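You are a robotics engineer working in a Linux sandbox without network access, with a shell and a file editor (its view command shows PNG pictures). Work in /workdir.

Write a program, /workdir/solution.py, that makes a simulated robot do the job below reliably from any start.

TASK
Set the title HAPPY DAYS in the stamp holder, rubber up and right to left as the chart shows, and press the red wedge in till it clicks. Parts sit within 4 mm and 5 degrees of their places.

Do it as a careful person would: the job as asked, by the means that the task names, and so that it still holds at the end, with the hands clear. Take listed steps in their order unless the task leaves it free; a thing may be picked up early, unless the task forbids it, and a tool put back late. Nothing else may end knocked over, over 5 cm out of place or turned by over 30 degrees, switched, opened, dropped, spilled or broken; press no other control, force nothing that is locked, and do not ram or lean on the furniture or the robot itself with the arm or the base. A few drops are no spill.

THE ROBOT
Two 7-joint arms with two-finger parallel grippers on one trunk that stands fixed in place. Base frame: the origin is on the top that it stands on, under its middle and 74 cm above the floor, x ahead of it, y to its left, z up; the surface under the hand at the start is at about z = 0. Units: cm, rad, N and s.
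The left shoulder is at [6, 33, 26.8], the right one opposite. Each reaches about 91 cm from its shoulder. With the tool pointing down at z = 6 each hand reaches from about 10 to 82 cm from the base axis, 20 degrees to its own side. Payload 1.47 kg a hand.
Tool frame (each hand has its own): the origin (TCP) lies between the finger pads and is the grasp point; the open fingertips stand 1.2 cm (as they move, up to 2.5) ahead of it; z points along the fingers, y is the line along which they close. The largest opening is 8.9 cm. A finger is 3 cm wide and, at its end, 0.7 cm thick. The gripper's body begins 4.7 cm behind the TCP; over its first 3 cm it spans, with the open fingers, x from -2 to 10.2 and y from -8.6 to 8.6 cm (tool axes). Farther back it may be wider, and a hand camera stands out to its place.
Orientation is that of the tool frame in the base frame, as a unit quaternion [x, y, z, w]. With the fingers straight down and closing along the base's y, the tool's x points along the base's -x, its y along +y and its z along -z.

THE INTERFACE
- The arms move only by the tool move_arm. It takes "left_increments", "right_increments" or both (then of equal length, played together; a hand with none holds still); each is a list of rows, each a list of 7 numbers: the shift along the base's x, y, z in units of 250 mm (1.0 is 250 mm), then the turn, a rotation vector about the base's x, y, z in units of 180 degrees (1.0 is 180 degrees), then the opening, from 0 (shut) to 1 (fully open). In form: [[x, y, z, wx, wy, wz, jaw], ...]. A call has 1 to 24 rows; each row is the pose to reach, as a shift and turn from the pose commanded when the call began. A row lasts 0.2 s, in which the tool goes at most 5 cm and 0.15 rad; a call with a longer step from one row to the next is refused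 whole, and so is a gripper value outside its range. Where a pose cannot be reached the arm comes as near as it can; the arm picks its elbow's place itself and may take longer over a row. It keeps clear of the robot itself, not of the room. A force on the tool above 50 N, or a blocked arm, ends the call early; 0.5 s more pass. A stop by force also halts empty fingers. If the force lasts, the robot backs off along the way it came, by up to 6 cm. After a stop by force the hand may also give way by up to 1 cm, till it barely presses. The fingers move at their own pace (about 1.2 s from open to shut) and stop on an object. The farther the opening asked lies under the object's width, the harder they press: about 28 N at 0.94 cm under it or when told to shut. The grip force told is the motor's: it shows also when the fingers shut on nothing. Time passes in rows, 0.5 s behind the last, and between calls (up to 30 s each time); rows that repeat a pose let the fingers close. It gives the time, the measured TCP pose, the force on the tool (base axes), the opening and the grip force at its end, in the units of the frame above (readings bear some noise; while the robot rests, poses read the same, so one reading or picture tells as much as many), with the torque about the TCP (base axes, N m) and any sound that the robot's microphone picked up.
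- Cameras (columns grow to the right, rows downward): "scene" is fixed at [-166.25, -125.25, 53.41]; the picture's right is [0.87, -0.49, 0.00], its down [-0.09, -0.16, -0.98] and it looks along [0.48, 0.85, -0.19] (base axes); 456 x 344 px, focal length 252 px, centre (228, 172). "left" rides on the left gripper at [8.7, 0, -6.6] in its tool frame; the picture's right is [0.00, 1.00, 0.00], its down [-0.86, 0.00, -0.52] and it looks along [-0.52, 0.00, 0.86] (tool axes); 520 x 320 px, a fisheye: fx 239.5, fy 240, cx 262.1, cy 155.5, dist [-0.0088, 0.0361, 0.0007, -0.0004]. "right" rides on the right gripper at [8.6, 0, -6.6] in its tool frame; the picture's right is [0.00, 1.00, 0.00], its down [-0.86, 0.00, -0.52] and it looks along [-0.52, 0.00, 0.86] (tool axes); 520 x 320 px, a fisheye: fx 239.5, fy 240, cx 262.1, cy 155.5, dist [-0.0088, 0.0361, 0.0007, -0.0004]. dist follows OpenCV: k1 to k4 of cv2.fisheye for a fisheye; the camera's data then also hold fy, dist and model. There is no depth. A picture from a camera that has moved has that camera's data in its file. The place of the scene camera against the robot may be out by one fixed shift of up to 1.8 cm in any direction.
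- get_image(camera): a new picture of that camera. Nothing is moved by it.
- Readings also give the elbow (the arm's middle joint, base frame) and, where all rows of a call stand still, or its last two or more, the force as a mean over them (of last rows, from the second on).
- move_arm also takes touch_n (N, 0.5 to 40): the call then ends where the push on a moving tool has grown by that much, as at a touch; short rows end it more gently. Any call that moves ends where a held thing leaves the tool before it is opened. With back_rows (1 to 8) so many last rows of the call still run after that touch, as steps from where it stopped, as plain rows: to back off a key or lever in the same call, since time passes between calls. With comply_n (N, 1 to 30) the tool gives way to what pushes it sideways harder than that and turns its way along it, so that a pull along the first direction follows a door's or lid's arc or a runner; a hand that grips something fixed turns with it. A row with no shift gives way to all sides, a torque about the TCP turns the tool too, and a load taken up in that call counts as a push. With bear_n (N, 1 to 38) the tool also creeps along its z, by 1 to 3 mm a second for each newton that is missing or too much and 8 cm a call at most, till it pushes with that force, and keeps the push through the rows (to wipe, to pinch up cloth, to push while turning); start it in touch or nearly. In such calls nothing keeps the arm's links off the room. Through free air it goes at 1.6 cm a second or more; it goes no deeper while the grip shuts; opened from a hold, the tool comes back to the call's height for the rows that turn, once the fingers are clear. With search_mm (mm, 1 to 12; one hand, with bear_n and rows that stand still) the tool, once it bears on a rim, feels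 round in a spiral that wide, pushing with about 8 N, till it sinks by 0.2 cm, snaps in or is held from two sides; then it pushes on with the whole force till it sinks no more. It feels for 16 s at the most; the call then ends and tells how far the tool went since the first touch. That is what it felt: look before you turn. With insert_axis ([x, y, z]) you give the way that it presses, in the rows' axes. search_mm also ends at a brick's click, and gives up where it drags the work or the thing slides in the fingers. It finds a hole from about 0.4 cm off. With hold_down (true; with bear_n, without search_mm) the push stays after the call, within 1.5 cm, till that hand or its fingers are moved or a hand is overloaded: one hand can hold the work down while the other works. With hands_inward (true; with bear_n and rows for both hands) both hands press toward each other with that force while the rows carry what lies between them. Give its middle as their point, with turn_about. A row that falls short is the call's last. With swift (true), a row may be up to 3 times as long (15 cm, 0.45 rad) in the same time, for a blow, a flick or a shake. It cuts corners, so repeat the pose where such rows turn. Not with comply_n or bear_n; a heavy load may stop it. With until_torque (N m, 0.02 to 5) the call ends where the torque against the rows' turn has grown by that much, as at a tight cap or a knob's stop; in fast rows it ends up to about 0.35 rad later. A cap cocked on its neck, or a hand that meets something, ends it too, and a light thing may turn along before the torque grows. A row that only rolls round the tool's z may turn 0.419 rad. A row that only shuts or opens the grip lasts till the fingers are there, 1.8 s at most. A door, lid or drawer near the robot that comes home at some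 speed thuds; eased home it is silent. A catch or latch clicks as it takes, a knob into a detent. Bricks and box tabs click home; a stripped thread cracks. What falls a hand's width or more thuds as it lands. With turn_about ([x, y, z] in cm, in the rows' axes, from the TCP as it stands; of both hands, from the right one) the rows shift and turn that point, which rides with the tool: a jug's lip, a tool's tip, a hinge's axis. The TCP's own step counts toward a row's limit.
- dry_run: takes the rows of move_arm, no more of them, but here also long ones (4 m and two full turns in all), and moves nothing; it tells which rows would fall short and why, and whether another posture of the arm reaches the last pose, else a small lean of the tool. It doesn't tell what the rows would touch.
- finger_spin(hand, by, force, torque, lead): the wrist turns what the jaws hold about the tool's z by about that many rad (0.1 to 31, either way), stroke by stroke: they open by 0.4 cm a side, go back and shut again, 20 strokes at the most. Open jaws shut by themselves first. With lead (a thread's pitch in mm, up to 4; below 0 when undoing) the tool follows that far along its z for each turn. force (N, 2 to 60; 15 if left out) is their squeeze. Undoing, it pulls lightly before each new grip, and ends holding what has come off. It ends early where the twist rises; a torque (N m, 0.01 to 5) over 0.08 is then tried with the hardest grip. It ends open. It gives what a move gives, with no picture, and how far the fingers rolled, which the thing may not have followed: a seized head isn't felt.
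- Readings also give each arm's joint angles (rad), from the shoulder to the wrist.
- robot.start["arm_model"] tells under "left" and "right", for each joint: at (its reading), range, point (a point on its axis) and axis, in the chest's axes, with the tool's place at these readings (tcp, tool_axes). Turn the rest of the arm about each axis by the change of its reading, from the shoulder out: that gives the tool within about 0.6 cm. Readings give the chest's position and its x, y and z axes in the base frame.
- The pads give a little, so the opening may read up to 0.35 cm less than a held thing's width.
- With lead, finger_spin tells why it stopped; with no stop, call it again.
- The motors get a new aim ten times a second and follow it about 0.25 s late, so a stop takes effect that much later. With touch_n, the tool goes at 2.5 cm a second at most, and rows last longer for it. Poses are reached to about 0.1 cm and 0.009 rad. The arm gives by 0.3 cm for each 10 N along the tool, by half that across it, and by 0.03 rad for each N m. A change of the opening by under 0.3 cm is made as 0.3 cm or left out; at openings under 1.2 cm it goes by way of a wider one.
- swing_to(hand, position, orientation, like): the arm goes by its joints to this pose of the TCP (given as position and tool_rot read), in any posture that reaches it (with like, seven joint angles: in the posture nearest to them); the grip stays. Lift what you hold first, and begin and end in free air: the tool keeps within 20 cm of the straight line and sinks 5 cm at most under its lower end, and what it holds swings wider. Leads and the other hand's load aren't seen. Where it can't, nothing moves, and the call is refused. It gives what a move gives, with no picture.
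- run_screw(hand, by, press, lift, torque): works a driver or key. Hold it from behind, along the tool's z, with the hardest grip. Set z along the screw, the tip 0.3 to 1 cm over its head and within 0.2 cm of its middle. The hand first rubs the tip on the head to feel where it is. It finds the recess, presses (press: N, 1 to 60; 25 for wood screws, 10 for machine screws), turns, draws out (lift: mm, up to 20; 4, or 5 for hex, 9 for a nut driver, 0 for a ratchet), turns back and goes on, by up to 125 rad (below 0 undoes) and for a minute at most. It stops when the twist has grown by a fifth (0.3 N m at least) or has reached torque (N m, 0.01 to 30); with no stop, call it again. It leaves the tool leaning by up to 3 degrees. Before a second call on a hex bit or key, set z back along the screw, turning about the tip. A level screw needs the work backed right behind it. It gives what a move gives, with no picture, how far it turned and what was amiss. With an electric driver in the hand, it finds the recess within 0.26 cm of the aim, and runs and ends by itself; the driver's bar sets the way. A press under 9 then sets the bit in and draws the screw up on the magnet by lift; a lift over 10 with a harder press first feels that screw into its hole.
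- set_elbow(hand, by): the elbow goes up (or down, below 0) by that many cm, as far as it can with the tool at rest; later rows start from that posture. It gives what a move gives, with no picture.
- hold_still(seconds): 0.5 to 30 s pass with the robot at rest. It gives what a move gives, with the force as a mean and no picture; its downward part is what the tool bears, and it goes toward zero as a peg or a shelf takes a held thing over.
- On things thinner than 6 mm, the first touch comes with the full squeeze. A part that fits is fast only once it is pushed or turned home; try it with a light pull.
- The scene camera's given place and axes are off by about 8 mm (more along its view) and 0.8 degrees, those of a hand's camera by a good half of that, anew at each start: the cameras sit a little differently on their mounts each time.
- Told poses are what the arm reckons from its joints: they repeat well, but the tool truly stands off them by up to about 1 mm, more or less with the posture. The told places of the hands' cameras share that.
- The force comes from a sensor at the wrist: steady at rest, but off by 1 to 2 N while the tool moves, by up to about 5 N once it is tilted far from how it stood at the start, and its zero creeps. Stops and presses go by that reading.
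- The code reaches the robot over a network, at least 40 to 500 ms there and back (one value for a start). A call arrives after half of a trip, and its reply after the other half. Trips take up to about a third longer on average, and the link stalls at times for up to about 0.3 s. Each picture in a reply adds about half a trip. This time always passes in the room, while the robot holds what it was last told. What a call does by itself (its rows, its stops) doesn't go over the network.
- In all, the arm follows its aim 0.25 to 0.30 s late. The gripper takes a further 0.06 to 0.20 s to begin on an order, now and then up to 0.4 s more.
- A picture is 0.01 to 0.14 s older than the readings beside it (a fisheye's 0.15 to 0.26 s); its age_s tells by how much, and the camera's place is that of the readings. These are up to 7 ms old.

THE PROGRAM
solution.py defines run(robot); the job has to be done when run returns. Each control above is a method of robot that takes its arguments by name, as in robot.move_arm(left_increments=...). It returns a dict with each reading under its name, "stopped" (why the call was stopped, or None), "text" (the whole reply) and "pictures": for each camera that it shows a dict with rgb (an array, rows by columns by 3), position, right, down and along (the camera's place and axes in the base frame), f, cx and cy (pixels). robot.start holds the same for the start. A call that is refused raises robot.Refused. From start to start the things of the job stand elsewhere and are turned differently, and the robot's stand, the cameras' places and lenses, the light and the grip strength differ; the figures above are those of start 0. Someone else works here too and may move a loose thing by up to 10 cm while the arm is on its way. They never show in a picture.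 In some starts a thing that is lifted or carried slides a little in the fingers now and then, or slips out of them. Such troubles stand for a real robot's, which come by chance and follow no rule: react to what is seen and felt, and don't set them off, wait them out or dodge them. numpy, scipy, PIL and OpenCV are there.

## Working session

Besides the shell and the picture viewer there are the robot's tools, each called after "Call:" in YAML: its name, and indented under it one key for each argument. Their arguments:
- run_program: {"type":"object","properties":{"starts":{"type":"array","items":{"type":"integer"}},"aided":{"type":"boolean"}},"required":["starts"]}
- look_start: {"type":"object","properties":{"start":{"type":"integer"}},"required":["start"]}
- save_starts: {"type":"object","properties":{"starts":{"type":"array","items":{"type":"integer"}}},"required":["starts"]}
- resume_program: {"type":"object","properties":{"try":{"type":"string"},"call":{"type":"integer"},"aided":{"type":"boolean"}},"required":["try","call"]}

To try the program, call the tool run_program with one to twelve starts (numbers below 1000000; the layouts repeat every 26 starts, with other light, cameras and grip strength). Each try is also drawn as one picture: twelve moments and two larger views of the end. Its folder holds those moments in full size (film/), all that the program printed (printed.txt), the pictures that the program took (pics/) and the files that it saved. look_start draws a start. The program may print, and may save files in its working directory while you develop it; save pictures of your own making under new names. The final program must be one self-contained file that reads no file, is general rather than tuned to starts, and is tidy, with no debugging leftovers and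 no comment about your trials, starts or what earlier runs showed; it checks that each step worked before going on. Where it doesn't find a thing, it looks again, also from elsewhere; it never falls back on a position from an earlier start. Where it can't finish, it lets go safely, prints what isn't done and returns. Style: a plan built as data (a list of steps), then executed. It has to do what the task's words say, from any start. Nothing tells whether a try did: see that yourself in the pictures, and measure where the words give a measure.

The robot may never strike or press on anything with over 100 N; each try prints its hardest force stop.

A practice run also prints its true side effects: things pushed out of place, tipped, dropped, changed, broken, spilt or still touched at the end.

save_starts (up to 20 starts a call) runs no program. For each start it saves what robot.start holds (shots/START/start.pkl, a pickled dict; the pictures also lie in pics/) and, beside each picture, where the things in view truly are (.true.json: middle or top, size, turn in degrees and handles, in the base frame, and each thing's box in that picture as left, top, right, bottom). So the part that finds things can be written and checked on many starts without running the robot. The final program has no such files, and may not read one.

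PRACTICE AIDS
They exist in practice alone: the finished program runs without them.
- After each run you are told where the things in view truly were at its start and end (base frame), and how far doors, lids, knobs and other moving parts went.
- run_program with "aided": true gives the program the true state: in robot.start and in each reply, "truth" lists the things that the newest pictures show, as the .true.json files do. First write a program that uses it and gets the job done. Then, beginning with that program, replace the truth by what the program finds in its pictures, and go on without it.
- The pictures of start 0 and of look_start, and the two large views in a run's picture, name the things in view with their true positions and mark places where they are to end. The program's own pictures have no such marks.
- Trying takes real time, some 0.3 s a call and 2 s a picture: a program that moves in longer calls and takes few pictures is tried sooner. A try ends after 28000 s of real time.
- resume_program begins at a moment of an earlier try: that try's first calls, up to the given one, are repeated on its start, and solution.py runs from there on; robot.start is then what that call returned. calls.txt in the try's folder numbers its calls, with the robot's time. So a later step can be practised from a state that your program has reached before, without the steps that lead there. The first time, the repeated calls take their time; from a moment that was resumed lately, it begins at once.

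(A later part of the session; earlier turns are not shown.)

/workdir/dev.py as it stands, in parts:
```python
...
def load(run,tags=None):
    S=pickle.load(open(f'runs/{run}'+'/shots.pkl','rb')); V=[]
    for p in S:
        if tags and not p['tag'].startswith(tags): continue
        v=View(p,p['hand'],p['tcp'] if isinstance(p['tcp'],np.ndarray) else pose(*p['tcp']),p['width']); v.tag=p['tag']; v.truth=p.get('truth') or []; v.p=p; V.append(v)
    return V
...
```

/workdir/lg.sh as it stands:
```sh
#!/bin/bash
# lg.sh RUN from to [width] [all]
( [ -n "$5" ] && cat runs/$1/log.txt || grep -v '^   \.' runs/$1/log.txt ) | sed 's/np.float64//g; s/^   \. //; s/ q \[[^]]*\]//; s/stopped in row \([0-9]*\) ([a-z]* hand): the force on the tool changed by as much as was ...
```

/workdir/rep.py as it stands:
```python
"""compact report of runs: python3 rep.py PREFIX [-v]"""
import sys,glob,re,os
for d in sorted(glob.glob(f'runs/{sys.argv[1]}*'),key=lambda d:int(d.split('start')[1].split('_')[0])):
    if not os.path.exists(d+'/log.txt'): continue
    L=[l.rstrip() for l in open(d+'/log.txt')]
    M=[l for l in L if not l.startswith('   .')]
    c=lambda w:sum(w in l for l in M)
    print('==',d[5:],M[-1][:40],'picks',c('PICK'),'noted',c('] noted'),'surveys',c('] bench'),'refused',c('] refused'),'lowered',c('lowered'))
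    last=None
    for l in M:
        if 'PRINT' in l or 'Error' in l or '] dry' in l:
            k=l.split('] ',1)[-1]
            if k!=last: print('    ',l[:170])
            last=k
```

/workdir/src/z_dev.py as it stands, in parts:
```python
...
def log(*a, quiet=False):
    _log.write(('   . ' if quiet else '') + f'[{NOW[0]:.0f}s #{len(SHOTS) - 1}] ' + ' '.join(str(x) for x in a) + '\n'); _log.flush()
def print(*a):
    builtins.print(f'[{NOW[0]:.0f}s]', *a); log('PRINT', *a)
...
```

Call:
run_program:
  starts: [33,67,68,70,71,72,73,74,75,76,77]
  aided: true

```text
start 33: the program ran to its end; ended at 782 s after 435 calls; force stops 0; side effects: none; picture: runs/022_start33/film.png
truly, at the start (base frame, cm): letter h stamp middle [34.1, 13.0, 3.0], turned -6.0 degrees; letter a stamp middle [24.0, -22.0, 3.0], turned 29.0 degrees; letter p stamp middle [15.8, 10.7, 0.9], turned 59.0 degrees; letter p stamp middle [32.5, -28.5, 3.0], turned -83.0 degrees; letter y stamp middle [23.7, -35.7, 3.0], turned 164.0 degrees; star stamp middle [39.9, 10.2, 3.0], turned 15.0 degrees; letter d stamp middle [36.9, -21.0, 3.0], turned 31.0 degrees; letter a stamp middle [20.8, 16.3, 3.0], turned -45.0 degrees; letter y stamp middle [33.7, 24.4, 3.0], turned -43.0 degrees; letter s stamp middle [17.9, -31.9, 1.2], turned 100.0 degrees; red wedge middle [43.7, 25.8, 3.0], turned -50.0 degrees; stamp chart middle [48.5, -7.0, 7.8], turned -90.0 degrees; letter r stamp middle [39.5, -26.0, 3.0], turned -96.0 degrees; wedge stand middle [40.0, 19.5, 2.3], turned -90.0 degrees; green project board middle [37.0, -7.0, 1.2], turned -90.0 degrees; stamp holder middle [30.5, -7.0, 2.7], turned -90.0 degrees
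truly, at the end (base frame, cm): letter h stamp middle [30.5, -15.8, 4.2], turned -90.0 degrees; letter a stamp middle [30.6, -14.0, 4.2], turned -90.0 degrees; letter p stamp middle [30.6, -10.4, 4.2], turned -90.0 degrees; letter p stamp middle [30.5, -12.2, 4.2], turned -90.0 degrees; letter y stamp middle [30.5, -1.3, 4.2], turned -89.0 degrees; star stamp middle [30.6, -6.8, 4.2], turned -90.0 degrees; letter d stamp middle [30.5, -5.0, 4.2], turned -90.0 degrees; letter a stamp middle [30.5, -3.2, 4.2], turned -90.0 degrees; letter y stamp middle [30.6, -8.6, 4.2], turned -90.0 degrees; letter s stamp middle [30.6, 0.5, 4.2], turned -89.0 degrees; red wedge middle [30.6, 2.2, 4.2], turned 90.0 degrees; stamp holder middle [30.6, -6.9, 2.7], turned -90.0 degrees; green project board middle [37.0, -7.0, 1.2], turned -90.0 degrees; letter r stamp middle [39.5, -26.0, 3.0], turned -96.0 degrees; stamp chart middle [48.5, -7.0, 7.8], turned -90.0 degrees; letter b stamp middle [32.5, 9.0, 3.0], turned -86.0 degrees
[142s] H: it slipped out of the fingers

start 67: the program ran to its end; ended at 589 s after 326 calls; force stops 0; side effects: none; picture: runs/022_start67/film.png
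truly, at the start (base frame, cm): letter h stamp middle [32.5, 29.5, 3.0], turned -86.0 degrees; letter a stamp middle [17.1, 2.3, 1.2], turned -61.0 degrees; letter p stamp middle [22.2, 13.7, 3.0], turned -51.0 degrees; letter p stamp middle [35.2, -11.4, 3.0], turned 65.0 degrees; letter y stamp middle [17.4, -15.8, 1.6], turned -86.0 degrees; star stamp middle [41.9, 24.8, 3.0], turned 14.0 degrees; letter d stamp middle [36.4, 0.1, 3.0], turned 66.0 degrees; letter a stamp middle [17.7, 26.8, 1.6], turned 130.0 degrees; letter y stamp middle [32.5, 35.0, 3.0], turned -83.0 degrees; letter s stamp middle [25.5, -13.5, 3.0], turned -93.0 degrees; red wedge middle [40.0, 34.5, 3.4], turned -90.0 degrees; wedge stand middle [40.0, 34.5, 2.3], turned -90.0 degrees; stamp chart middle [48.5, 8.0, 7.8], turned -90.0 degrees; stamp holder middle [30.5, 8.0, 2.7], turned -90.0 degrees; red twine middle [26.2, 56.2, 0.5]; letter v stamp middle [25.5, 35.0, 3.0], turned -90.0 degrees
truly, at the end (base frame, cm): letter h stamp middle [30.5, -0.8, 4.2], turned -90.0 degrees; letter a stamp middle [30.5, 11.8, 4.2], turned -90.0 degrees; letter p stamp middle [30.4, 4.6, 4.2], turned -90.0 degrees; letter p stamp middle [30.4, 2.8, 4.2], turned -90.0 degrees; letter y stamp middle [30.5, 13.6, 4.2], turned -90.0 degrees; star stamp middle [30.5, 8.2, 4.2], turned -90.0 degrees; letter d stamp middle [30.5, 10.0, 4.2], turned -90.0 degrees; letter a stamp middle [30.4, 1.0, 4.2], turned -90.0 degrees; letter y stamp middle [30.5, 6.4, 4.2], turned -90.0 degrees; letter s stamp middle [30.5, 15.4, 4.2], turned -90.0 degrees; red wedge middle [30.5, 17.2, 4.2], turned 90.0 degrees; stamp holder middle [30.5, 8.0, 2.7], turned -90.0 degrees; green project board middle [37.0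, 8.0, 1.2], turned -90.0 degrees; letter r stamp middle [39.5, -11.0, 3.0], turned -96.0 degrees; stamp chart middle [48.5, 8.0, 7.8], turned -90.0 degrees; letter b stamp middle [32.5, 24.0, 3.0], turned -86.0 degrees

start 68: the program ran to its end; ended at 643 s after 343 calls; force stops 0; side effects: none; picture: runs/022_start68/film.png
truly, at the start (base frame, cm): letter h stamp middle [32.5, 14.5, 3.0], turned -86.0 degrees; letter a stamp middle [25.1, -18.7, 3.0], turned 126.0 degrees; letter p stamp middle [21.1, 7.8, 3.0], turned -150.0 degrees; letter p stamp middle [32.5, -28.5, 3.0], turned -83.0 degrees; letter y stamp middle [16.8, -29.0, 0.9], turned 170.0 degrees; star stamp middle [41.4, 14.4, 3.0], turned 87.0 degrees; letter d stamp middle [35.8, -15.4, 3.0], turned -119.0 degrees; letter a stamp middle [17.7, 16.2, 1.6], turned -164.0 degrees; letter y stamp middle [34.5, 24.8, 3.0], turned 142.0 degrees; letter s stamp middle [24.8, -25.9, 3.0], turned -116.0 degrees; red wedge middle [43.2, 22.0, 3.0], turned 67.0 degrees; stamp chart middle [48.5, -7.0, 7.8], turned -90.0 degrees; green project board middle [37.0, -7.0, 1.2], turned -90.0 degrees; letter r stamp middle [39.5, -26.0, 3.0], turned -96.0 degrees; stamp holder middle [30.5, -7.0, 2.7], turned -90.0 degrees; letter v stamp middle [25.5, 20.0, 3.0], turned -90.0 degrees
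truly, at the end (base frame, cm): letter h stamp middle [30.6, -15.8, 4.2], turned -90.0 degrees; letter a stamp middle [30.6, -14.0, 4.2], turned -90.0 degrees; letter p stamp middle [30.6, -10.4, 4.2], turned -90.0 degrees; letter p stamp middle [30.5, -12.2, 4.2], turned -90.0 degrees; letter y stamp middle [30.6, -1.4, 4.2], turned -90.0 degrees; star stamp middle [30.5, -6.8, 4.2], turned -90.0 degrees; letter d stamp middle [30.5, -5.0, 4.2], turned -90.0 degrees; letter a stamp middle [30.5, -3.2, 4.2], turned -90.0 degrees; letter y stamp middle [30.6, -8.6, 4.2], turned -90.0 degrees; letter s stamp middle [30.6, 0.4, 4.2], turned -89.0 degrees; red wedge middle [30.5, 2.1, 4.2], turned -90.0 degrees; stamp holder middle [30.5, -7.0, 2.7], turned -90.0 degrees; green project board middle [37.0, -7.0, 1.2], turned -90.0 degrees; letter r stamp middle [39.5, -26.0, 3.0], turned -96.0 degrees; stamp chart middle [48.5, -7.0, 7.8], turned -90.0 degrees; letter b stamp middle [32.5, 9.0, 3.0], turned -86.0 degrees

start 70: the program ran to its end; ended at 577 s after 324 calls; force stops 0; side effects: none; picture: runs/022_start70/film.png
truly, at the start (base frame, cm): letter h stamp middle [32.5, 9.5, 3.0], turned -86.0 degrees; letter a stamp middle [25.8, -16.1, 3.0], turned -86.0 degrees; letter p stamp middle [19.0, 6.3, 1.6], turned 109.0 degrees; letter p stamp middle [32.5, -34.9, 3.0], turned -26.0 degrees; letter y stamp middle [21.5, -37.3, 3.0], turned 63.0 degrees; star stamp middle [41.7, 2.8, 3.0], turned 161.0 degrees; letter d stamp middle [36.0, -22.9, 3.0], turned -158.0 degrees; letter a stamp middle [26.7, 11.1, 3.0], turned 166.0 degrees; letter y stamp middle [37.1, 22.0, 3.0], turned -101.0 degrees; letter s stamp middle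 [26.2, -28.4, 3.0], turned -157.0 degrees; red wedge middle [44.3, 14.6, 3.0], turned 99.0 degrees; wedge stand middle [40.0, 14.5, 2.3], turned -90.0 degrees; letter b stamp middle [32.5, 4.0, 3.0], turned -86.0 degrees; stamp chart middle [48.5, -12.0, 7.8], turned -90.0 degrees; letter v stamp middle [25.5, 15.0, 3.0], turned -90.0 degrees; stamp holder middle [30.5, -12.0, 2.7], turned -90.0 degrees
truly, at the end (base frame, cm): letter h stamp middle [30.5, -20.8, 4.2], turned -90.0 degrees; letter a stamp middle [30.6, -19.0, 4.2], turned -90.0 degrees; letter p stamp middle [30.5, -15.4, 4.2], turned -90.0 degrees; letter p stamp middle [30.5, -17.2, 4.2], turned -90.0 degrees; letter y stamp middle [30.5, -6.4, 4.2], turned -90.0 degrees; star stamp middle [30.6, -11.8, 4.2], turned -90.0 degrees; letter d stamp middle [30.5, -10.0, 4.2], turned -90.0 degrees; letter a stamp middle [30.5, -8.2, 4.2], turned -90.0 degrees; letter y stamp middle [30.6, -13.6, 4.2], turned -90.0 degrees; letter s stamp middle [30.5, -4.6, 4.2], turned -90.0 degrees; red wedge middle [30.5, -2.8, 4.2], turned -90.0 degrees; stamp holder middle [30.5, -11.9, 2.7], turned -90.0 degrees; green project board middle [37.0, -12.0, 1.2], turned -90.0 degrees; letter r stamp middle [39.5, -31.0, 3.0], turned -96.0 degrees; stamp chart middle [48.5, -12.0, 7.8], turned -90.0 degrees; letter b stamp middle [32.5, 4.0, 3.0], turned -86.0 degrees

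start 71: the program ran to its end; ended at 530 s after 311 calls; force stops 0; side effects: none; picture: runs/022_start71/film.png
truly, at the start (base frame, cm): letter h stamp middle [32.5, 19.5, 3.0], turned -86.0 degrees; letter a stamp middle [19.2, -14.2, 1.6], turned 174.0 degrees; letter p stamp middle [18.9, 6.2, 1.6], turned -52.0 degrees; letter p stamp middle [33.2, -22.9, 3.0], turned -74.0 degrees; letter y stamp middle [21.2, -27.2, 3.0], turned -11.0 degrees; star stamp middle [41.0, 18.4, 3.0], turned -48.0 degrees; letter d stamp middle [35.9, -15.1, 3.0], turned -134.0 degrees; letter a stamp middle [16.9, 22.8, 1.6], turned 1.0 degrees; letter y stamp middle [32.5, 25.0, 3.0], turned -83.0 degrees; letter s stamp middle [27.8, -21.8, 3.0], turned -99.0 degrees; red wedge middle [40.0, 24.5, 3.4], turned -90.0 degrees; wedge stand middle [40.0, 24.5, 2.3], turned -90.0 degrees; letter b stamp middle [32.5, 14.0, 3.0], turned -86.0 degrees; stamp chart middle [48.5, -2.0, 7.8], turned -90.0 degrees; letter v stamp middle [25.5, 25.0, 3.0], turned -90.0 degrees; letter r stamp middle [39.5, -21.0, 3.0], turned -96.0 degrees
truly, at the end (base frame, cm): letter h stamp middle [30.5, -10.8, 4.2], turned -90.0 degrees; letter a stamp middle [30.5, -9.0, 4.2], turned -90.0 degrees; letter p stamp middle [30.5, -5.4, 4.2], turned -90.0 degrees; letter p stamp middle [30.5, -7.2, 4.2], turned -90.0 degrees; letter y stamp middle [30.4, 3.6, 4.2], turned -90.0 degrees; star stamp middle [30.5, -1.8, 4.2], turned -90.0 degrees; letter d stamp middle [30.4, 0.0, 4.2], turned -90.0 degrees; letter a stamp middle [30.5, 1.8, 4.2], turned -90.0 degrees; letter y stamp middle [30.5, -3.6, 4.2], turned -90.0 degrees; letter s stamp middle [30.5, 5.4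, 4.2], turned -90.0 degrees; red wedge middle [30.5, 7.2, 4.2], turned 90.0 degrees; stamp holder middle [30.5, -2.0, 2.7], turned -90.0 degrees; green project board middle [37.0, -2.0, 1.2], turned -90.0 degrees; letter r stamp middle [39.5, -21.0, 3.0], turned -96.0 degrees; stamp chart middle [48.5, -2.0, 7.8], turned -90.0 degrees; letter b stamp middle [32.5, 14.0, 3.0], turned -86.0 degrees
[90s] H: it is no longer where it was seen

start 72: the program ran to its end; ended at 991 s after 493 calls; force stops 0; side effects: none; picture: runs/022_start72/film.png
truly, at the start (base frame, cm): letter h stamp middle [32.5, 19.5, 3.0], turned -86.0 degrees; letter a stamp middle [25.4, -16.1, 3.0], turned -51.0 degrees; letter p stamp middle [15.8, 15.1, 1.6], turned -42.0 degrees; letter p stamp middle [32.5, -23.5, 3.0], turned -83.0 degrees; letter y stamp middle [17.9, -26.2, 1.6], turned -169.0 degrees; star stamp middle [40.4, 13.4, 3.0], turned 77.0 degrees; letter d stamp middle [32.5, -18.0, 3.0], turned -96.0 degrees; letter a stamp middle [17.3, 20.1, 1.6], turned 128.0 degrees; letter y stamp middle [32.5, 25.0, 3.0], turned -83.0 degrees; letter s stamp middle [27.2, -20.5, 3.0], turned 5.0 degrees; red wedge middle [35.5, 29.1, 3.0], turned -168.0 degrees; stamp chart middle [48.5, -2.0, 7.8], turned -90.0 degrees; wedge stand middle [40.0, 24.5, 2.3], turned -90.0 degrees; stamp holder middle [30.5, -2.0, 2.7], turned -90.0 degrees; letter r stamp middle [39.5, -21.0, 3.0], turned -96.0 degrees; green project board middle [37.0, -2.0, 1.2], turned -90.0 degrees
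truly, at the end (base frame, cm): letter h stamp middle [30.5, -10.8, 4.2], turned -90.0 degrees; letter a stamp middle [30.6, -9.0, 4.2], turned -90.0 degrees; letter p stamp middle [30.6, -5.4, 4.2], turned -90.0 degrees; letter p stamp middle [30.6, -7.2, 4.2], turned -90.0 degrees; letter y stamp middle [30.5, -3.6, 4.2], turned -90.0 degrees; star stamp middle [30.6, -1.8, 4.2], turned -90.0 degrees; letter d stamp middle [30.6, 0.0, 4.2], turned -90.0 degrees; letter a stamp middle [30.6, 1.8, 4.2], turned -90.0 degrees; letter y stamp middle [30.6, 3.6, 4.2], turned -90.0 degrees; letter s stamp middle [30.6, 5.4, 4.2], turned -90.0 degrees; red wedge middle [30.6, 7.1, 4.2], turned 90.0 degrees; stamp holder middle [30.5, -2.0, 2.7], turned -90.0 degrees; green project board middle [37.0, -2.0, 1.2], turned -90.0 degrees; letter r stamp middle [39.5, -21.0, 3.0], turned -96.0 degrees; stamp chart middle [48.5, -2.0, 7.8], turned -90.0 degrees; letter b stamp middle [32.5, 14.0, 3.0], turned -86.0 degrees
truly, parts that move: door lever turns from 0 (shut) to 40 (open) degrees: -0 at the start, -0 to -0 on the way, -0 at the end
[208s] Y: there is no room for the fingers
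[371s] A: it slipped out of the fingers

start 73: the program ran to its end; ended at 771 s after 417 calls; force stops 0; side effects: none; picture: runs/022_start73/film.png
truly, at the start (base frame, cm): letter h stamp middle [32.5, 14.5, 3.0], turned -86.0 degrees; letter a stamp middle [25.2, -15.1, 3.0], turned 153.0 degrees; letter p stamp middle [16.6, 10.7, 1.2], turned 113.0 degrees; letter p stamp middle [32.5, -28.5, 3.0], turned -83.0 degrees; letter y stamp middle [23.6, -33.2, 3.0], turned -19.0 degrees; star stamp middle [39.5, 12.0, 3.0], turned -86.0 degrees; letter d stamp middle [32.5, -23.0, 3.0], turned -96.0 degrees; letter a stamp middle [16.7, 14.3, 0.9], turned -20.0 degrees; letter y stamp middle [32.5, 20.0, 3.0], turned -83.0 degrees; letter s stamp middle [21.0, -27.6, 3.0], turned 39.0 degrees; red wedge middle [34.3, 28.0, 3.0], turned 18.0 degrees; stamp chart middle [48.5, -7.0, 7.8], turned -90.0 degrees; wedge stand middle [40.0, 19.5, 2.3], turned -90.0 degrees; stamp holder middle [30.5, -7.0, 2.7], turned -90.0 degrees; green project board middle [37.0, -7.0, 1.2], turned -90.0 degrees; letter r stamp middle [39.5, -26.0, 3.0], turned -96.0 degrees
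truly, at the end (base frame, cm): letter h stamp middle [30.5, -15.9, 4.2], turned -90.0 degrees; letter a stamp middle [30.5, -14.1, 4.2], turned -90.0 degrees; letter p stamp middle [30.6, -10.5, 4.2], turned -90.0 degrees; letter p stamp middle [30.6, -12.3, 4.2], turned -90.0 degrees; letter y stamp middle [30.6, -1.5, 4.2], turned -90.0 degrees; star stamp middle [30.5, -6.9, 4.2], turned -90.0 degrees; letter d stamp middle [30.6, -5.1, 4.2], turned -90.0 degrees; letter a stamp middle [30.5, -3.3, 4.2], turned -90.0 degrees; letter y stamp middle [30.5, -8.7, 4.2], turned -90.0 degrees; letter s stamp middle [30.5, 0.3, 4.2], turned -90.0 degrees; red wedge middle [30.6, 2.1, 4.2], turned -90.0 degrees; stamp holder middle [30.5, -7.0, 2.7], turned -90.0 degrees; green project board middle [37.0, -7.0, 1.2], turned -90.0 degrees; letter r stamp middle [39.5, -26.0, 3.0], turned -96.0 degrees; stamp chart middle [48.5, -7.0, 7.8], turned -90.0 degrees; letter b stamp middle [32.5, 9.0, 3.0], turned -86.0 degrees
truly, parts that move: door lever turns from 0 (shut) to 40 (open) degrees: -0 at the start, -0 to -0 on the way, -0 at the end
[334s] P: it slipped out of the fingers
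[361s] P: it slipped out of the fingers

start 74: the program ran to its end; ended at 773 s after 413 calls; force stops 0; side effects: none; picture: runs/022_start74/film.png
truly, at the start (base frame, cm): letter h stamp middle [27.5, 24.5, 3.0], turned -86.0 degrees; letter a stamp middle [19.3, -5.1, 3.0], turned -82.0 degrees; letter p stamp middle [16.0, 13.0, 3.0], turned -71.0 degrees; letter p stamp middle [29.3, -17.4, 3.0], turned -29.0 degrees; letter y stamp middle [20.5, -24.0, 3.0], turned -93.0 degrees; star stamp middle [31.4, 20.0, 3.0], turned -142.0 degrees; letter d stamp middle [27.5, -13.0, 3.0], turned -96.0 degrees; letter a stamp middle [15.7, 21.3, 3.0], turned 105.0 degrees; letter y stamp middle [29.5, 31.7, 3.0], turned 106.0 degrees; letter s stamp middle [11.7, -20.2, 1.2], turned -87.0 degrees; red wedge middle [39.1, 29.8, 3.0], turned -3.0 degrees; wedge stand middle [35.0, 29.5, 2.3], turned -90.0 degrees; stamp chart middle [43.5, 3.0, 7.8], turned -90.0 degrees; letter b stamp middle [27.5, 19.0, 3.0], turned -86.0 degrees; letter v stamp middle [20.5, 30.0, 3.0], turned -90.0 degrees; letter r stamp middle [34.5, -16.0, 3.0], turned -96.0 degrees
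truly, at the end (base frame, cm): letter h stamp middle [25.5, -5.8, 4.2], turned -90.0 degrees; letter a stamp middle [25.5, -4.0, 4.2], turned -90.0 degrees; letter p stamp middle [25.5, -2.2, 4.2], turned -90.0 degrees; letter p stamp middle [25.6, -0.4, 4.2], turned -90.0 degrees; letter y stamp middle [25.5, 1.4, 4.2], turned -90.0 degrees; star stamp middle [25.5, 3.2, 4.2], turned -90.0 degrees; letter d stamp middle [25.5, 5.0, 4.2], turned -90.0 degrees; letter a stamp middle [25.6, 6.8, 4.2], turned -90.0 degrees; letter y stamp middle [25.5, 8.6, 4.2], turned -90.0 degrees; letter s stamp middle [25.5, 10.4, 4.2], turned -90.0 degrees; red wedge middle [25.5, 12.2, 4.2], turned -89.0 degrees; stamp holder middle [25.5, 3.0, 2.7], turned -90.0 degrees; green project board middle [32.0, 3.0, 1.2], turned -90.0 degrees; letter r stamp middle [34.5, -16.0, 3.0], turned -96.0 degrees; stamp chart middle [43.5, 3.0, 7.8], turned -90.0 degrees; letter b stamp middle [27.5, 19.0, 3.0], turned -86.0 degrees
truly, parts that move: door lever turns from 0 (shut) to 40 (open) degrees: -0 at the start, -0 to -0 on the way, -0 at the end
[390s] A: it is no longer where it was seen
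[424s] A: it is no longer where it was seen

start 75: the program ran to its end; ended at 705 s after 375 calls; force stops 0; side effects: none; picture: runs/022_start75/film.png
truly, at the start (base frame, cm): letter h stamp middle [34.4, 24.1, 3.0], turned -82.0 degrees; letter a stamp middle [16.6, -9.4, 0.9], turned 74.0 degrees; letter p stamp middle [25.3, 20.3, 3.0], turned -120.0 degrees; letter p stamp middle [32.5, -18.5, 3.0], turned -83.0 degrees; letter y stamp middle [18.8, -24.8, 1.6], turned -17.0 degrees; star stamp middle [38.2, 19.6, 3.0], turned 94.0 degrees; letter d stamp middle [32.5, -13.0, 3.0], turned -96.0 degrees; letter a stamp middle [16.7, 22.4, 0.9], turned -102.0 degrees; letter y stamp middle [35.3, 36.2, 3.0], turned 169.0 degrees; letter s stamp middle [17.9, -17.8, 1.6], turned 63.0 degrees; red wedge middle [44.3, 26.5, 3.0], turned -161.0 degrees; stamp chart middle [48.5, 3.0, 7.8], turned -90.0 degrees; letter r stamp middle [39.5, -16.0, 3.0], turned -96.0 degrees; stamp holder middle [30.5, 3.0, 2.7], turned -90.0 degrees; green project board middle [37.0, 3.0, 1.2], turned -90.0 degrees; wedge stand middle [40.0, 29.5, 2.3], turned -90.0 degrees
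truly, at the end (base frame, cm): letter h stamp middle [30.5, -5.8, 4.2], turned -90.0 degrees; letter a stamp middle [30.6, 6.8, 4.2], turned -90.0 degrees; letter p stamp middle [30.5, -2.2, 4.2], turned -90.0 degrees; letter p stamp middle [30.5, -0.4, 4.2], turned -90.0 degrees; letter y stamp middle [30.5, 8.7, 4.2], turned -91.0 degrees; star stamp middle [30.5, 3.2, 4.2], turned -90.0 degrees; letter d stamp middle [30.6, 5.0, 4.2], turned -90.0 degrees; letter a stamp middle [30.5, -4.0, 4.2], turned -90.0 degrees; letter y stamp middle [30.5, 1.4, 4.2], turned -90.0 degrees; letter s stamp middle [30.5, 10.6, 4.2], turned -90.0 degrees; red wedge middle [30.5, 12.2, 4.2], turned 90.0 degrees; stamp holder middle [30.5, 3.0, 2.7], turned -90.0 degrees; green project board middle [37.0, 3.0, 1.2], turned -90.0 degrees; letter r stamp middle [39.5, -16.0, 3.0], turned -96.0 degrees; stamp chart middle [48.5, 3.0, 7.8], turned -90.0 degrees; letter b stamp middle [32.5, 19.0, 3.0], turned -86.0 degrees

start 76: the program ran to its end; ended at 614 s after 338 calls; force stops 0; side effects: none; picture: runs/022_start76/film.png
truly, at the start (base frame, cm): letter h stamp middle [32.5, 29.5, 3.0], turned -86.0 degrees; letter a stamp middle [22.1, -5.4, 3.0], turned 143.0 degrees; letter p stamp middle [22.6, 23.2, 3.0], turned 17.0 degrees; letter p stamp middle [32.5, -13.5, 3.0], turned -83.0 degrees; letter y stamp middle [28.6, -20.5, 3.0], turned 92.0 degrees; star stamp middle [39.5, 27.0, 3.0], turned -86.0 degrees; letter d stamp middle [35.3, -1.5, 3.0], turned -2.0 degrees; letter a stamp middle [18.2, 27.2, 1.6], turned 68.0 degrees; letter y stamp middle [35.2, 36.9, 3.0], turned 127.0 degrees; letter s stamp middle [21.1, -15.5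, 3.0], turned 87.0 degrees; red wedge middle [40.5, 40.2, 3.0], turned 32.0 degrees; wedge stand middle [40.0, 34.5, 2.3], turned -90.0 degrees; letter v stamp middle [25.5, 35.0, 3.0], turned -90.0 degrees; stamp chart middle [48.5, 8.0, 7.8], turned -90.0 degrees; letter b stamp middle [32.5, 24.0, 3.0], turned -86.0 degrees; stamp holder middle [30.5, 8.0, 2.7], turned -90.0 degrees
truly, at the end (base frame, cm): letter h stamp middle [30.5, -0.8, 4.2], turned -90.0 degrees; letter a stamp middle [30.5, 1.0, 4.2], turned -90.0 degrees; letter p stamp middle [30.5, 2.8, 4.2], turned -90.0 degrees; letter p stamp middle [30.6, 4.6, 4.2], turned -90.0 degrees; letter y stamp middle [30.5, 13.6, 4.2], turned -90.0 degrees; star stamp middle [30.5, 8.2, 4.2], turned -90.0 degrees; letter d stamp middle [30.5, 10.0, 4.2], turned -90.0 degrees; letter a stamp middle [30.6, 11.8, 4.2], turned -90.0 degrees; letter y stamp middle [30.5, 6.4, 4.2], turned -90.0 degrees; letter s stamp middle [30.6, 15.4, 4.2], turned -90.0 degrees; red wedge middle [30.5, 17.2, 4.2], turned -90.0 degrees; stamp holder middle [30.5, 8.1, 2.7], turned -90.0 degrees; green project board middle [37.0, 8.0, 1.2], turned -90.0 degrees; letter r stamp middle [39.5, -11.0, 3.0], turned -96.0 degrees; stamp chart middle [48.5, 8.0, 7.8], turned -90.0 degrees; letter b stamp middle [32.5, 24.0, 3.0], turned -86.0 degrees

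start 77: the program ran to its end; ended at 500 s after 292 calls; force stops 0; side effects: none; picture: runs/022_start77/film.png
truly, at the start (base frame, cm): letter h stamp middle [32.5, 24.5, 3.0], turned -86.0 degrees; letter a stamp middle [15.7, -13.6, 1.6], turned 129.0 degrees; letter p stamp middle [28.6, 19.0, 3.0], turned 161.0 degrees; letter p stamp middle [32.5, -18.5, 3.0], turned -83.0 degrees; letter y stamp middle [23.3, -28.1, 3.0], turned 179.0 degrees; star stamp middle [45.0, 25.0, 3.0], turned 91.0 degrees; letter d stamp middle [32.5, -13.0, 3.0], turned -96.0 degrees; letter a stamp middle [18.9, 25.4, 1.6], turned 87.0 degrees; letter y stamp middle [37.1, 35.4, 3.0], turned 171.0 degrees; letter s stamp middle [18.8, -17.9, 1.6], turned 21.0 degrees; red wedge middle [41.2, 26.6, 3.2], turned -15.0 degrees; wedge stand middle [40.0, 29.5, 2.3], turned -90.0 degrees; stamp chart middle [48.5, 3.0, 7.8], turned -90.0 degrees; letter b stamp middle [32.5, 19.0, 3.0], turned -86.0 degrees; letter v stamp middle [25.5, 30.0, 3.0], turned -90.0 degrees; letter r stamp middle [39.5, -16.0, 3.0], turned -96.0 degrees
truly, at the end (base frame, cm): letter h stamp middle [30.5, -5.8, 4.2], turned -90.0 degrees; letter a stamp middle [30.5, 6.8, 4.2], turned -90.0 degrees; letter p stamp middle [30.4, -0.4, 4.2], turned -90.0 degrees; letter p stamp middle [30.4, -2.2, 4.2], turned -90.0 degrees; letter y stamp middle [30.4, 1.4, 4.2], turned -90.0 degrees; star stamp middle [30.5, 3.2, 4.2], turned -90.0 degrees; letter d stamp middle [30.5, 5.0, 4.2], turned -90.0 degrees; letter a stamp middle [30.4, -4.0, 4.2], turned -90.0 degrees; letter y stamp middle [30.5, 8.6, 4.2], turned -90.0 degrees; letter s stamp middle [30.6, 10.4,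 4.2], turned -90.0 degrees; red wedge middle [30.5, 12.2, 4.2], turned 89.0 degrees; stamp holder middle [30.5, 3.0, 2.7], turned -90.0 degrees; green project board middle [37.0, 3.0, 1.2], turned -90.0 degrees; letter r stamp middle [39.5, -16.0, 3.0], turned -96.0 degrees; stamp chart middle [48.5, 3.0, 7.8], turned -90.0 degrees; letter b stamp middle [32.5, 19.0, 3.0], turned -86.0 degrees
```

```bash
cd /workdir && ls start0/pics shots/0 shots/0/pics; python3 - <<'E'
import json,glob
for f in glob.glob('start0/pics/*.json')+glob.glob('shots/0/pics/*left*.true.json'):
    d=json.load(open(f)); s=json.dumps(d); print(f,len(s), list(d.keys()) if isinstance(d,dict) else [ (t['name'],t.get('size')) for t in d][:30])
E
./lg.sh 022_start75 590 705 200; ./lg.sh 022_start75 600 660 110 all | grep glide
```

```text
shots/0:
pics
start.pkl

shots/0/pics:
000_left.json
000_left.png
000_left.true.json
000_right.json
000_right.png
000_right.true.json
000_scene.json
000_scene.png
000_scene.true.json

start0/pics:
000_left.json
000_left.png
000_right.json
000_right.png
000_scene.json
000_scene.png
start0/pics/000_left.json 266 ['position', 'right', 'down', 'along', 'f', 'cx', 'cy', 'fy', 'dist', 'model', 'age_s']
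start0/pics/000_scene.json 197 ['position', 'right', 'down', 'along', 'f', 'cx', 'cy', 'age_s']
start0/pics/000_right.json 270 ['position', 'right', 'down', 'along', 'f', 'cx', 'cy', 'fy', 'dist', 'model', 'age_s']
shots/0/pics/000_left.true.json 2541 ['time_s', 'things']
[595s #61] after [0.07 0.03 0.  ] [('TRUE', 'letter y stamp', [-0.07, -0.14, 0.0], -1, 0)]
[595s #61] STEP set S as number 10
[595s #61] PICK S left [ 17.85 -17.7    1.65] w 2.4 open 3.6 pitch 0 goal [30.6 11.   4.2]
[597s #62] hover [ 0.21 -0.01  0.  ] 0.1 [('TRUE', 'letter s stamp', [-0.16, -0.09, -0.05], 0, 0)]
[608s #63] held [-0.   -0.    0.05] 7.1 1.16 [('TRUE', 'letter s stamp', [-0.01, 0.18, -0.09], 0, 1)]
[617s #63] lowered 0.21 push 0.0 0.8 at 30.55
[625s #64] after [-0.31 -0.15  0.  ] [('TRUE', 'letter s stamp', [-0.08, 0.16, 0.0], 0, 0)]
[625s #64] STEP check the title
[629s #65] row [('H', [0.02, 0.11]), ('A', [0.02, -0.03]), ('P', [0.0, -0.0]), ('P', [-0.01, -0.01]), ('Y', [-0.02, -0.0]), ('*', [-0.05, -0.06]), ('D', [-0.04, 0.01]), ('A', [-0.05, -0.02]), ('Y', [-
[631s #66] row [('S', [-0.28, -0.0])]
[631s #66] STEP put the wedge in behind the title
[639s #69] noted [('wedge', [44.3, 26.59, 2.95], 19, 1.0, 1, 1)]  [1.44, 0.99, 0.91, 0.94, 0.54]
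[639s #69] PICK wedge left [44.3  26.59  2.95] w 2.3 open 3.0 pitch 0 goal [30.6 12.1  4.1]
[648s #70] hover [-0.01  0.09  0.  ] 2.3 [('TRUE', 'red wedge', [0.01, -0.17, 0.05], 178, 0)]
[661s #71] held [ 0.   -0.   -0.07] 2.8 1.46 [('TRUE', 'red wedge', [-0.01, 0.05, -0.05], 179, 1)]
[670s #71] lowered 0.19 push -0.4 0.7 at 30.56
[676s #72] after [0.1  0.01 0.  ] [('TRUE', 'red wedge', [-0.08, -0.04, 0.2], -180, 0)]
[676s #72] STEP press the wedge in till it clicks
[698s #72] STEP check the locked row
[702s #73] row [('H', [-0.07, 0.08]), ('A', [-0.06, -0.04]), ('P', [-0.09, -0.02]), ('P', [-0.09, -0.03]), ('Y', [-0.1, 0.0]), ('*', [-0.13, -0.07]), ('D', [-0.12, 0.02]), ('A', [-0.14, -0.01]), ('Y',
[705s #73] END cpu 38

[600s #62] glide l [17.81, -18.31, 4.4] F [0.1, 0.0, 0.0] w 3.79  
[603s #62] glide l [17.81, -18.35, 10.08] F [0.2, 0.1, -0.1] w 2.39  
[610s #63] glide l [30.62, 11.55, 11.79] F [0.2, -0.1, 0.0] w 2.39  
[616s #63] glide l [30.55, 11.46, 7.13] F [0.2, 0.3, 1.0] w 2.39 TOUCH21 
[618s #63] glide l [30.55, 11.46, 7.21] F [0.6, 0.2, 0.1] w 2.39  
[622s #63] glide l [30.54, 10.7, 7.21] F [0.6, 1.2, 0.1] w 2.39 TOUCH14 
[625s #63] glide l [30.46, 10.71, 11.7] F [0.3, -0.2, 0.1] w 3.79  
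[652s #70] glide l [43.28, 26.3, 5.65] F [0.2, 0.2, 0.4] w 3.0  
[655s #70] glide l [43.31, 26.31, 9.96] F [0.2, 0.3, 0.3] w 2.32  
```

View /workdir/runs/022_start75/film.png

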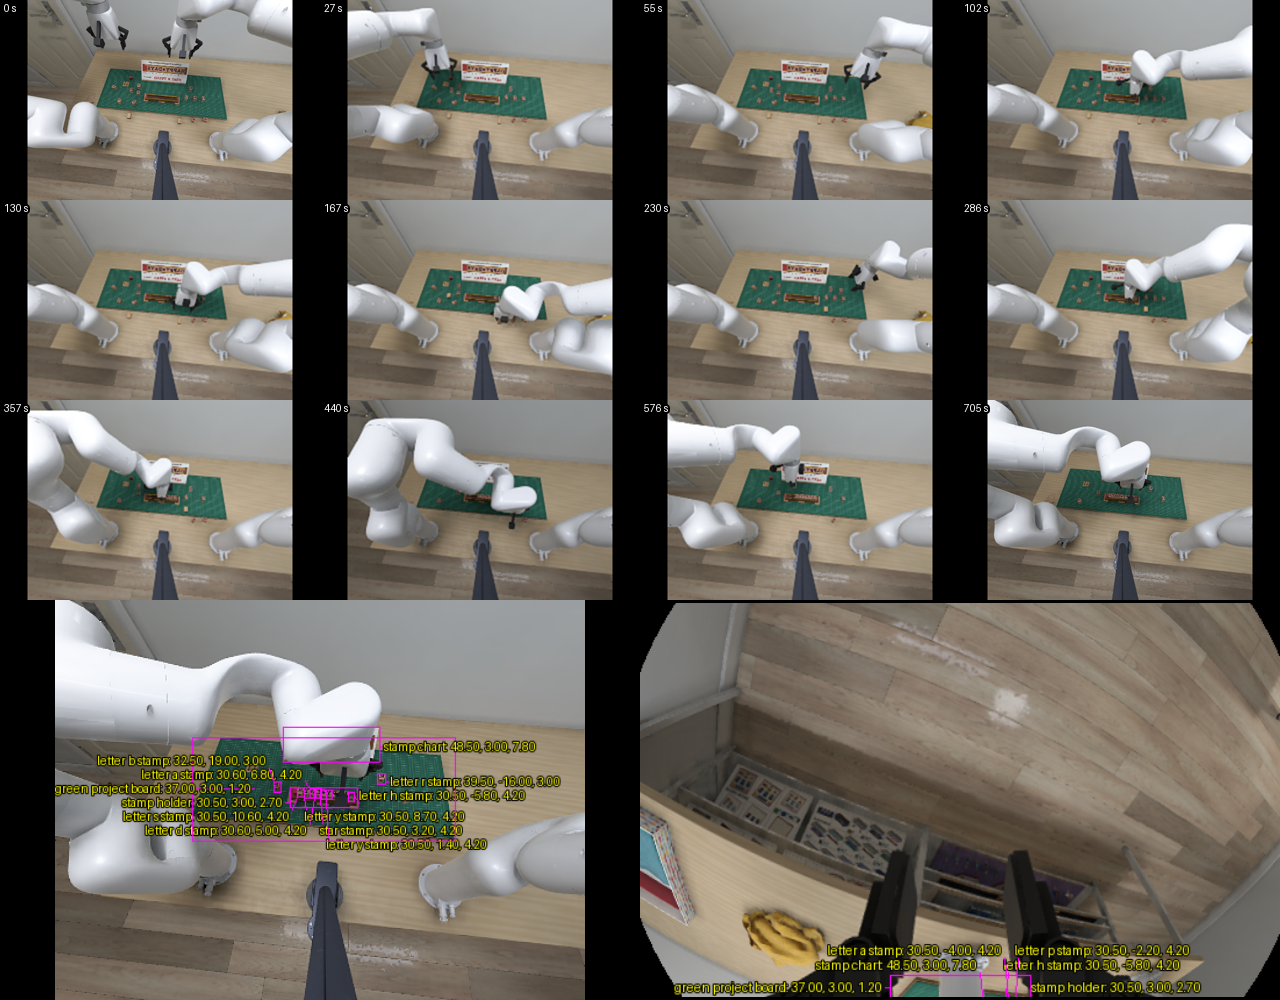

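```bash
cd /workdir && grep -H '] held' runs/01[89]*/log.txt runs/02*/log.txt | python3 -c "
import sys,re,numpy as np
A=[]
for l in sys.stdin:
    m=re.search(r'runs/(\S+)/log.txt:\[(.*?)\] held \[(.*?)\] (\S+) (\S+) .*?\'TRUE\', \'(.*?)\', \[(-?\d.*?)\], (-?\d+), (\d+)',l)
    if m:
        d=np.array(m[3].split(),float); e=np.array(m[7].split(','),float); a=float(m[4]); tl=int(m[9]); A.append([a,np.linalg.norm(d)])
        if (abs(a)>5.1 or np.linalg.norm(d)>.25 or 3<tl<60 or np.linalg.norm(e)>.33): print(m[1][:3],m[1][9:],m[2],m[6][:8],d,a,m[5],'T',e,tl)
A=np.array(A); print(len(A),A.mean(0),A.std(0))"; python3 rep.py 022 | grep '^=='; ./lg.sh 022_start72 170 480 150 | grep -v 'held\|hover\|lowered\|after'; ./lg.sh 022_start74 380 470 180
```

```text
018 14 438s #53 red wedg [ 0.   -0.   -0.32] 3.6 1.39 T [ 0.05  0.02 -0.37] 0
018 28 441s #50 letter s [-0.    0.   -0.45] 1.8 1.05 T [-0.07 -0.04 -0.52] 1
018 31 402s #47 letter a [-0.    0.    0.42] -3.5 1.32 T [0.   0.14 0.03] 0
018 32 388s #45 letter y [-0.    0.   -0.27] 0.2 1.4 T [0.02 0.19 0.15] 1
019 18 453s #61 letter d [ 0.   -0.    0.33] -0.4 1.44 T [-0.01 -0.07  0.19] 0
019 18 856s #103 red wedg [-0.    0.    0.27] 1.1 1.36 T [ 0.03 -0.05  0.03] 0
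019 19 206s #22 letter a [ 0.   -0.   -0.09] 5.4 1.14 T [-0.03  0.08 -0.08] 0
019 19 302s #31 letter y [ 0.    0.   -0.26] 2.0 1.07 T [ 0.02  0.25 -0.15] 1
019 19 462s #53 star sta [-0.    0.   -0.27] 2.9 1.44 T [-0.07 -0.   -0.  ] 0
019 20 259s #39 letter p [-0.   -0.   -0.04] 5.9 1.1 T [-0.01 -0.04  0.02] 1
019 20 610s #78 letter a [ 0.    0.   -0.11] 5.3 1.08 T [ 0.    0.03 -0.06] 0
019 24 157s #24 letter h [ 0.    0.   -0.27] 1.5 1.4 T [-0.01  0.13 -0.09] 0
019 24 205s #32 letter h [ 0.   0.  -0.4] 1.5 1.25 T [-0.   -0.07 -0.4 ] 0
019 41 250s #29 letter h [0.  0.  0.3] 1.7 1.41 T [-0.03  0.03  0.16] 0
019 41 416s #50 letter a [0.   0.   0.35] 1.3 1.42 T [0.04 0.02 0.12] 0
019 42 374s #44 letter y [-0.    0.   -0.38] 0.8 1.36 T [ 0.08 -0.04 -0.13] 0
019 42 519s #57 letter a [-0.    0.    0.26] 0.0 1.3 T [-0.13 -0.05  0.07] 90
019 51 135s #24 letter h [0.  0.  0.3] 1.9 1.4 T [ 0.03  0.01 -0.01] 1
019 51 195s #36 letter h [ 0.   -0.   -0.07] 5.2 1.24 T [-0.01 -0.04  0.08] 0
019 51 667s #90 letter p [0.   0.   0.33] 1.9 1.44 T [-0.04 -0.11  0.13] 0
020 20 138s #24 letter h [0.   0.   0.34] 1.5 1.42 T [ 0.04 -0.03  0.07] 0
020 20 938s #121 red wedg [-0.   -0.    0.45] 2.1 1.36 T [0.08 0.02 0.16] 0
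020 20 1061s #138 red wedg [-0.   -0.    0.36] 1.4 1.31 T [-0.12  0.08 -0.06] 0
020 41 758s #74 letter y [-0.    0.   -0.48] 2.0 1.47 T [ 0.02  0.03 -0.12] 0
020 41 982s #100 red wedg [-0.   -0.    0.36] 2.6 1.4 T [-0.03  0.14  0.12] 1
020 48 499s #56 letter p [-0.  -0.   0.1] 15.0 0.43 T [0.01 0.08 0.05] 0
020 51 492s #58 letter a [-0.    0.    0.27] -2.3 1.31 T [ 0.01  0.23 -0.11] 1
020 51 1079s #131 red wedg [-0.    0.    0.85] 15.9 1.48 T [ 0.   -0.08 -0.4 ] 0
021 33 535s #69 star sta [ 0.    0.   -0.28] 1.8 1.45 T [ 0.04 -0.07 -0.15] 0
021 33 804s #105 letter d [ 0.   -0.    0.18] -7.4 1.29 T [-0.23 -0.37 -0.19] 0
021 36 211s #34 letter h [ 0.    0.   -0.11] 6.0 1.16 T [-0.01  0.02  0.02] 0
021 36 796s #110 letter a [-0.    0.    0.31] -6.9 1.32 T [ 0.07  0.17 -0.04] 3
021 41 1066s #109 red wedg [ 0.   -0.    0.26] 1.0 1.34 T [-0.02  0.1   0.09] 1
021 41 1183s #121 red wedg [-0.   -0.   -0.03] 10.8 1.32 T [-0.01 -0.02  0.04] 90
021 41 1222s #126 red wedg [-0.  -0.   0.8] 16.3 1.46 T [ 0.08 -0.11  0.04] 0
021 42 874s #106 letter y [-0.   -0.    0.39] 2.8 1.41 T [ 0.03  0.09 -0.07] 0
021 42 1097s #132 red wedg [ 0.  -0.   0.7] 14.0 1.18 T [-0.03  0.04  0.16] 0
021 47 392s #51 letter a [-0.   -0.    0.37] 2.3 1.42 T [-0.05 -0.01  0.05] 0
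021 47 560s #70 letter p [ 0.   -0.    0.48] 0.2 1.28 T [-0.04  0.07  0.19] 0
021 47 634s #77 letter p [-0.    0.    0.33] 1.2 1.41 T [-0.01  0.03  0.08] 0
021 47 954s #112 letter a [-0.   -0.    0.29] 2.9 1.43 T [-0.03  0.02  0.03] 0
021 47 1201s #136 red wedg [ 0.    0.   -0.04] -7.8 1.32 T [-0.   -0.08 -0.03] 90
021 47 1386s #153 red wedg [-0.    0.    0.79] 18.3 1.65 T [0.02 0.04 0.05] 0
021 49 212s #28 letter a [-0.   -0.    0.42] 2.0 1.38 T [0.02 0.13 0.09] 0
021 49 875s #121 star sta [0.   0.   0.34] 2.6 1.44 T [0.03 0.03 0.16] 0
022 33 425s #53 letter y [-0.    0.   -0.32] 2.8 1.13 T [ 0.04  0.11 -0.28] 1
022 72 773s #95 letter a [ 0.   -0.    0.29] 2.5 1.43 T [-0.01 -0.14  0.01] 0
022 73 298s #38 letter p [-0.  -0.   0.3] -0.6 1.39 T [-0.    0.01  0.1 ] 0
022 73 556s #67 letter a [-0.   -0.    0.32] -0.7 1.38 T [0.   0.02 0.15] 0
022 73 590s #71 letter a [-0.   -0.   -0.44] 4.6 1.11 T [ 0.    0.07 -0.41] 1
022 74 704s #77 red wedg [-0.    0.    0.06] -6.5 1.48 T [-0.01 -0.02  0.05] 0
022 75 211s #28 letter a [-0.   -0.    0.36] -0.0 1.38 T [-0.03  0.04  0.16] 0
022 75 244s #32 letter a [-0.    0.   -0.04] 5.3 1.13 T [ 0.02 -0.09 -0.07] 0
022 75 608s #63 letter s [-0.   -0.    0.05] 7.1 1.16 T [-0.01  0.18 -0.09] 1
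634 [0.6988959  0.09577287] [2.36478143 0.101837  ]
== 022_start33 [782s #85] END cpu 41 picks 17 noted 10 surveys 1 refused 0 lowered 16
== 022_start67 [589s #62] END cpu 36 picks 13 noted 5 surveys 1 refused 0 lowered 11
== 022_start68 [643s #66] END cpu 35 picks 14 noted 6 surveys 1 refused 0 lowered 13
== 022_start70 [577s #61] END cpu 23 picks 14 noted 4 surveys 1 refused 0 lowered 13
== 022_start71 [530s #61] END cpu 26 picks 12 noted 4 surveys 1 refused 0 lowered 11
== 022_start72 [990s #114] END cpu 110 picks 15 noted 7 surveys 5 refused 0 lowered 13
== 022_start73 [771s #86] END cpu 43 picks 18 noted 11 surveys 1 refused 0 lowered 14
== 022_start74 [773s #84] END cpu 54 picks 18 noted 10 surveys 1 refused 0 lowered 12
== 022_start75 [705s #73] END cpu 38 picks 15 noted 8 surveys 1 refused 0 lowered 11
== 022_start76 [614s #61] END cpu 22 picks 13 noted 4 surveys 1 refused 0 lowered 11
== 022_start77 [500s #55] END cpu 19 picks 12 noted 3 surveys 1 refused 0 lowered 13
[174s #22] STEP set P as number 4
[174s #22] PICK P right [15.81 15.03  1.65] w 2.4 open 3.1 pitch 0 goal [30.5 -4.8  4.2]
[205s #25] STEP set Y as number 5
[205s #25] PICK Y right [32.55 24.95  3.05] w 2.4 open 3.6 pitch 0 goal [30.5 -3.   4.2]
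[208s #26] PRINT Y: there is no room for the fingers
[210s #26] PICK Y left [ 17.93 -26.16   1.65] w 2.4 open 3.6 pitch 0 goal [30.5 -3.   4.2]
[268s #29] STEP set * as number 6
[268s #29] PICK * left [40.49 13.32  3.05] w 2.4 open 3.6 pitch 0 goal [30.5 -1.2  4.2]
[304s #32] STEP set D as number 7
[304s #32] PICK D left [ 32.49 -17.92   3.05] w 2.4 open 3.6 pitch 0 goal [30.5  0.6  4.2]
[334s #35] STEP set A as number 8
[334s #35] PICK A right [17.33 20.06  1.65] w 2.4 open 3.6 pitch 0 goal [30.5  2.4  4.2]
[371s #36] PRINT A: it slipped out of the fingers
[381s #39] noted [('B', [32.48, 14.07, 3.05], -87, 1.0, 1, 1)] [([1.0, -1.0], '*', 0.56, 0.04)] []
[442s #49] bench [('wedge', [35.6, 29.1, 3.0], 1), ('B', [32.6, 13.9, 3.0], 1), ('V', [25.6, 24.9, 3.0], 1), ('S', [27.3, -20.4, 3.0], 1), ('Y', [32.5

[390s #44] noted [('B', [27.37, 18.95, 3.05], -86, 1.0, 1, 1), ('A', [23.77, 17.53, 3.05], 91, 1.0, 1, 1), ('V', [20.41, 29.95, 3.05], -90, 1.0, 1, 1)] [([-0.69, 0.76], 'H', -0.04,
[390s #44] PRINT A: it is no longer where it was seen
[390s #44] PICK A right [19.57 19.34  3.05] w 1.8 open 3.0 pitch 0 goal [ 23.4 -15.    3. ]
[424s #48] noted [('A', [23.79, 17.53, 3.05], 91, 1.0, 1, 1), ('B', [27.39, 18.95, 3.05], -86, 1.0, 1, 1), ('V', [20.41, 29.93, 3.05], -90, 1.0, 1, 1)] [([-0.52, 0.73], 'D', -0.15,
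[424s #48] PRINT A: it is no longer where it was seen
[424s #48] PICK A right [23.77 17.53  3.05] w 1.8 open 3.0 pitch 0 goal [ 23.4 -15.    3. ]
[440s #49] hover [0.02 0.01 0.  ] -0.7 [('TRUE', 'letter a stamp', [0.11, 0.06, -0.05], 0, 0)]
[448s #50] held [ 0.   -0.   -0.02] 0.6 1.18 [('TRUE', 'letter a stamp', [0.17, 0.05, -0.01], 0, 0)]
[466s #52] noted [('A', [23.48, -14.85, 3.05], 92, 1.0, 1, 1)]  []
[466s #52] PICK A right [ 23.48 -14.85   3.05] w 2.4 open 3.6 pitch 0 goal [25.4  7.3  4.2]
```

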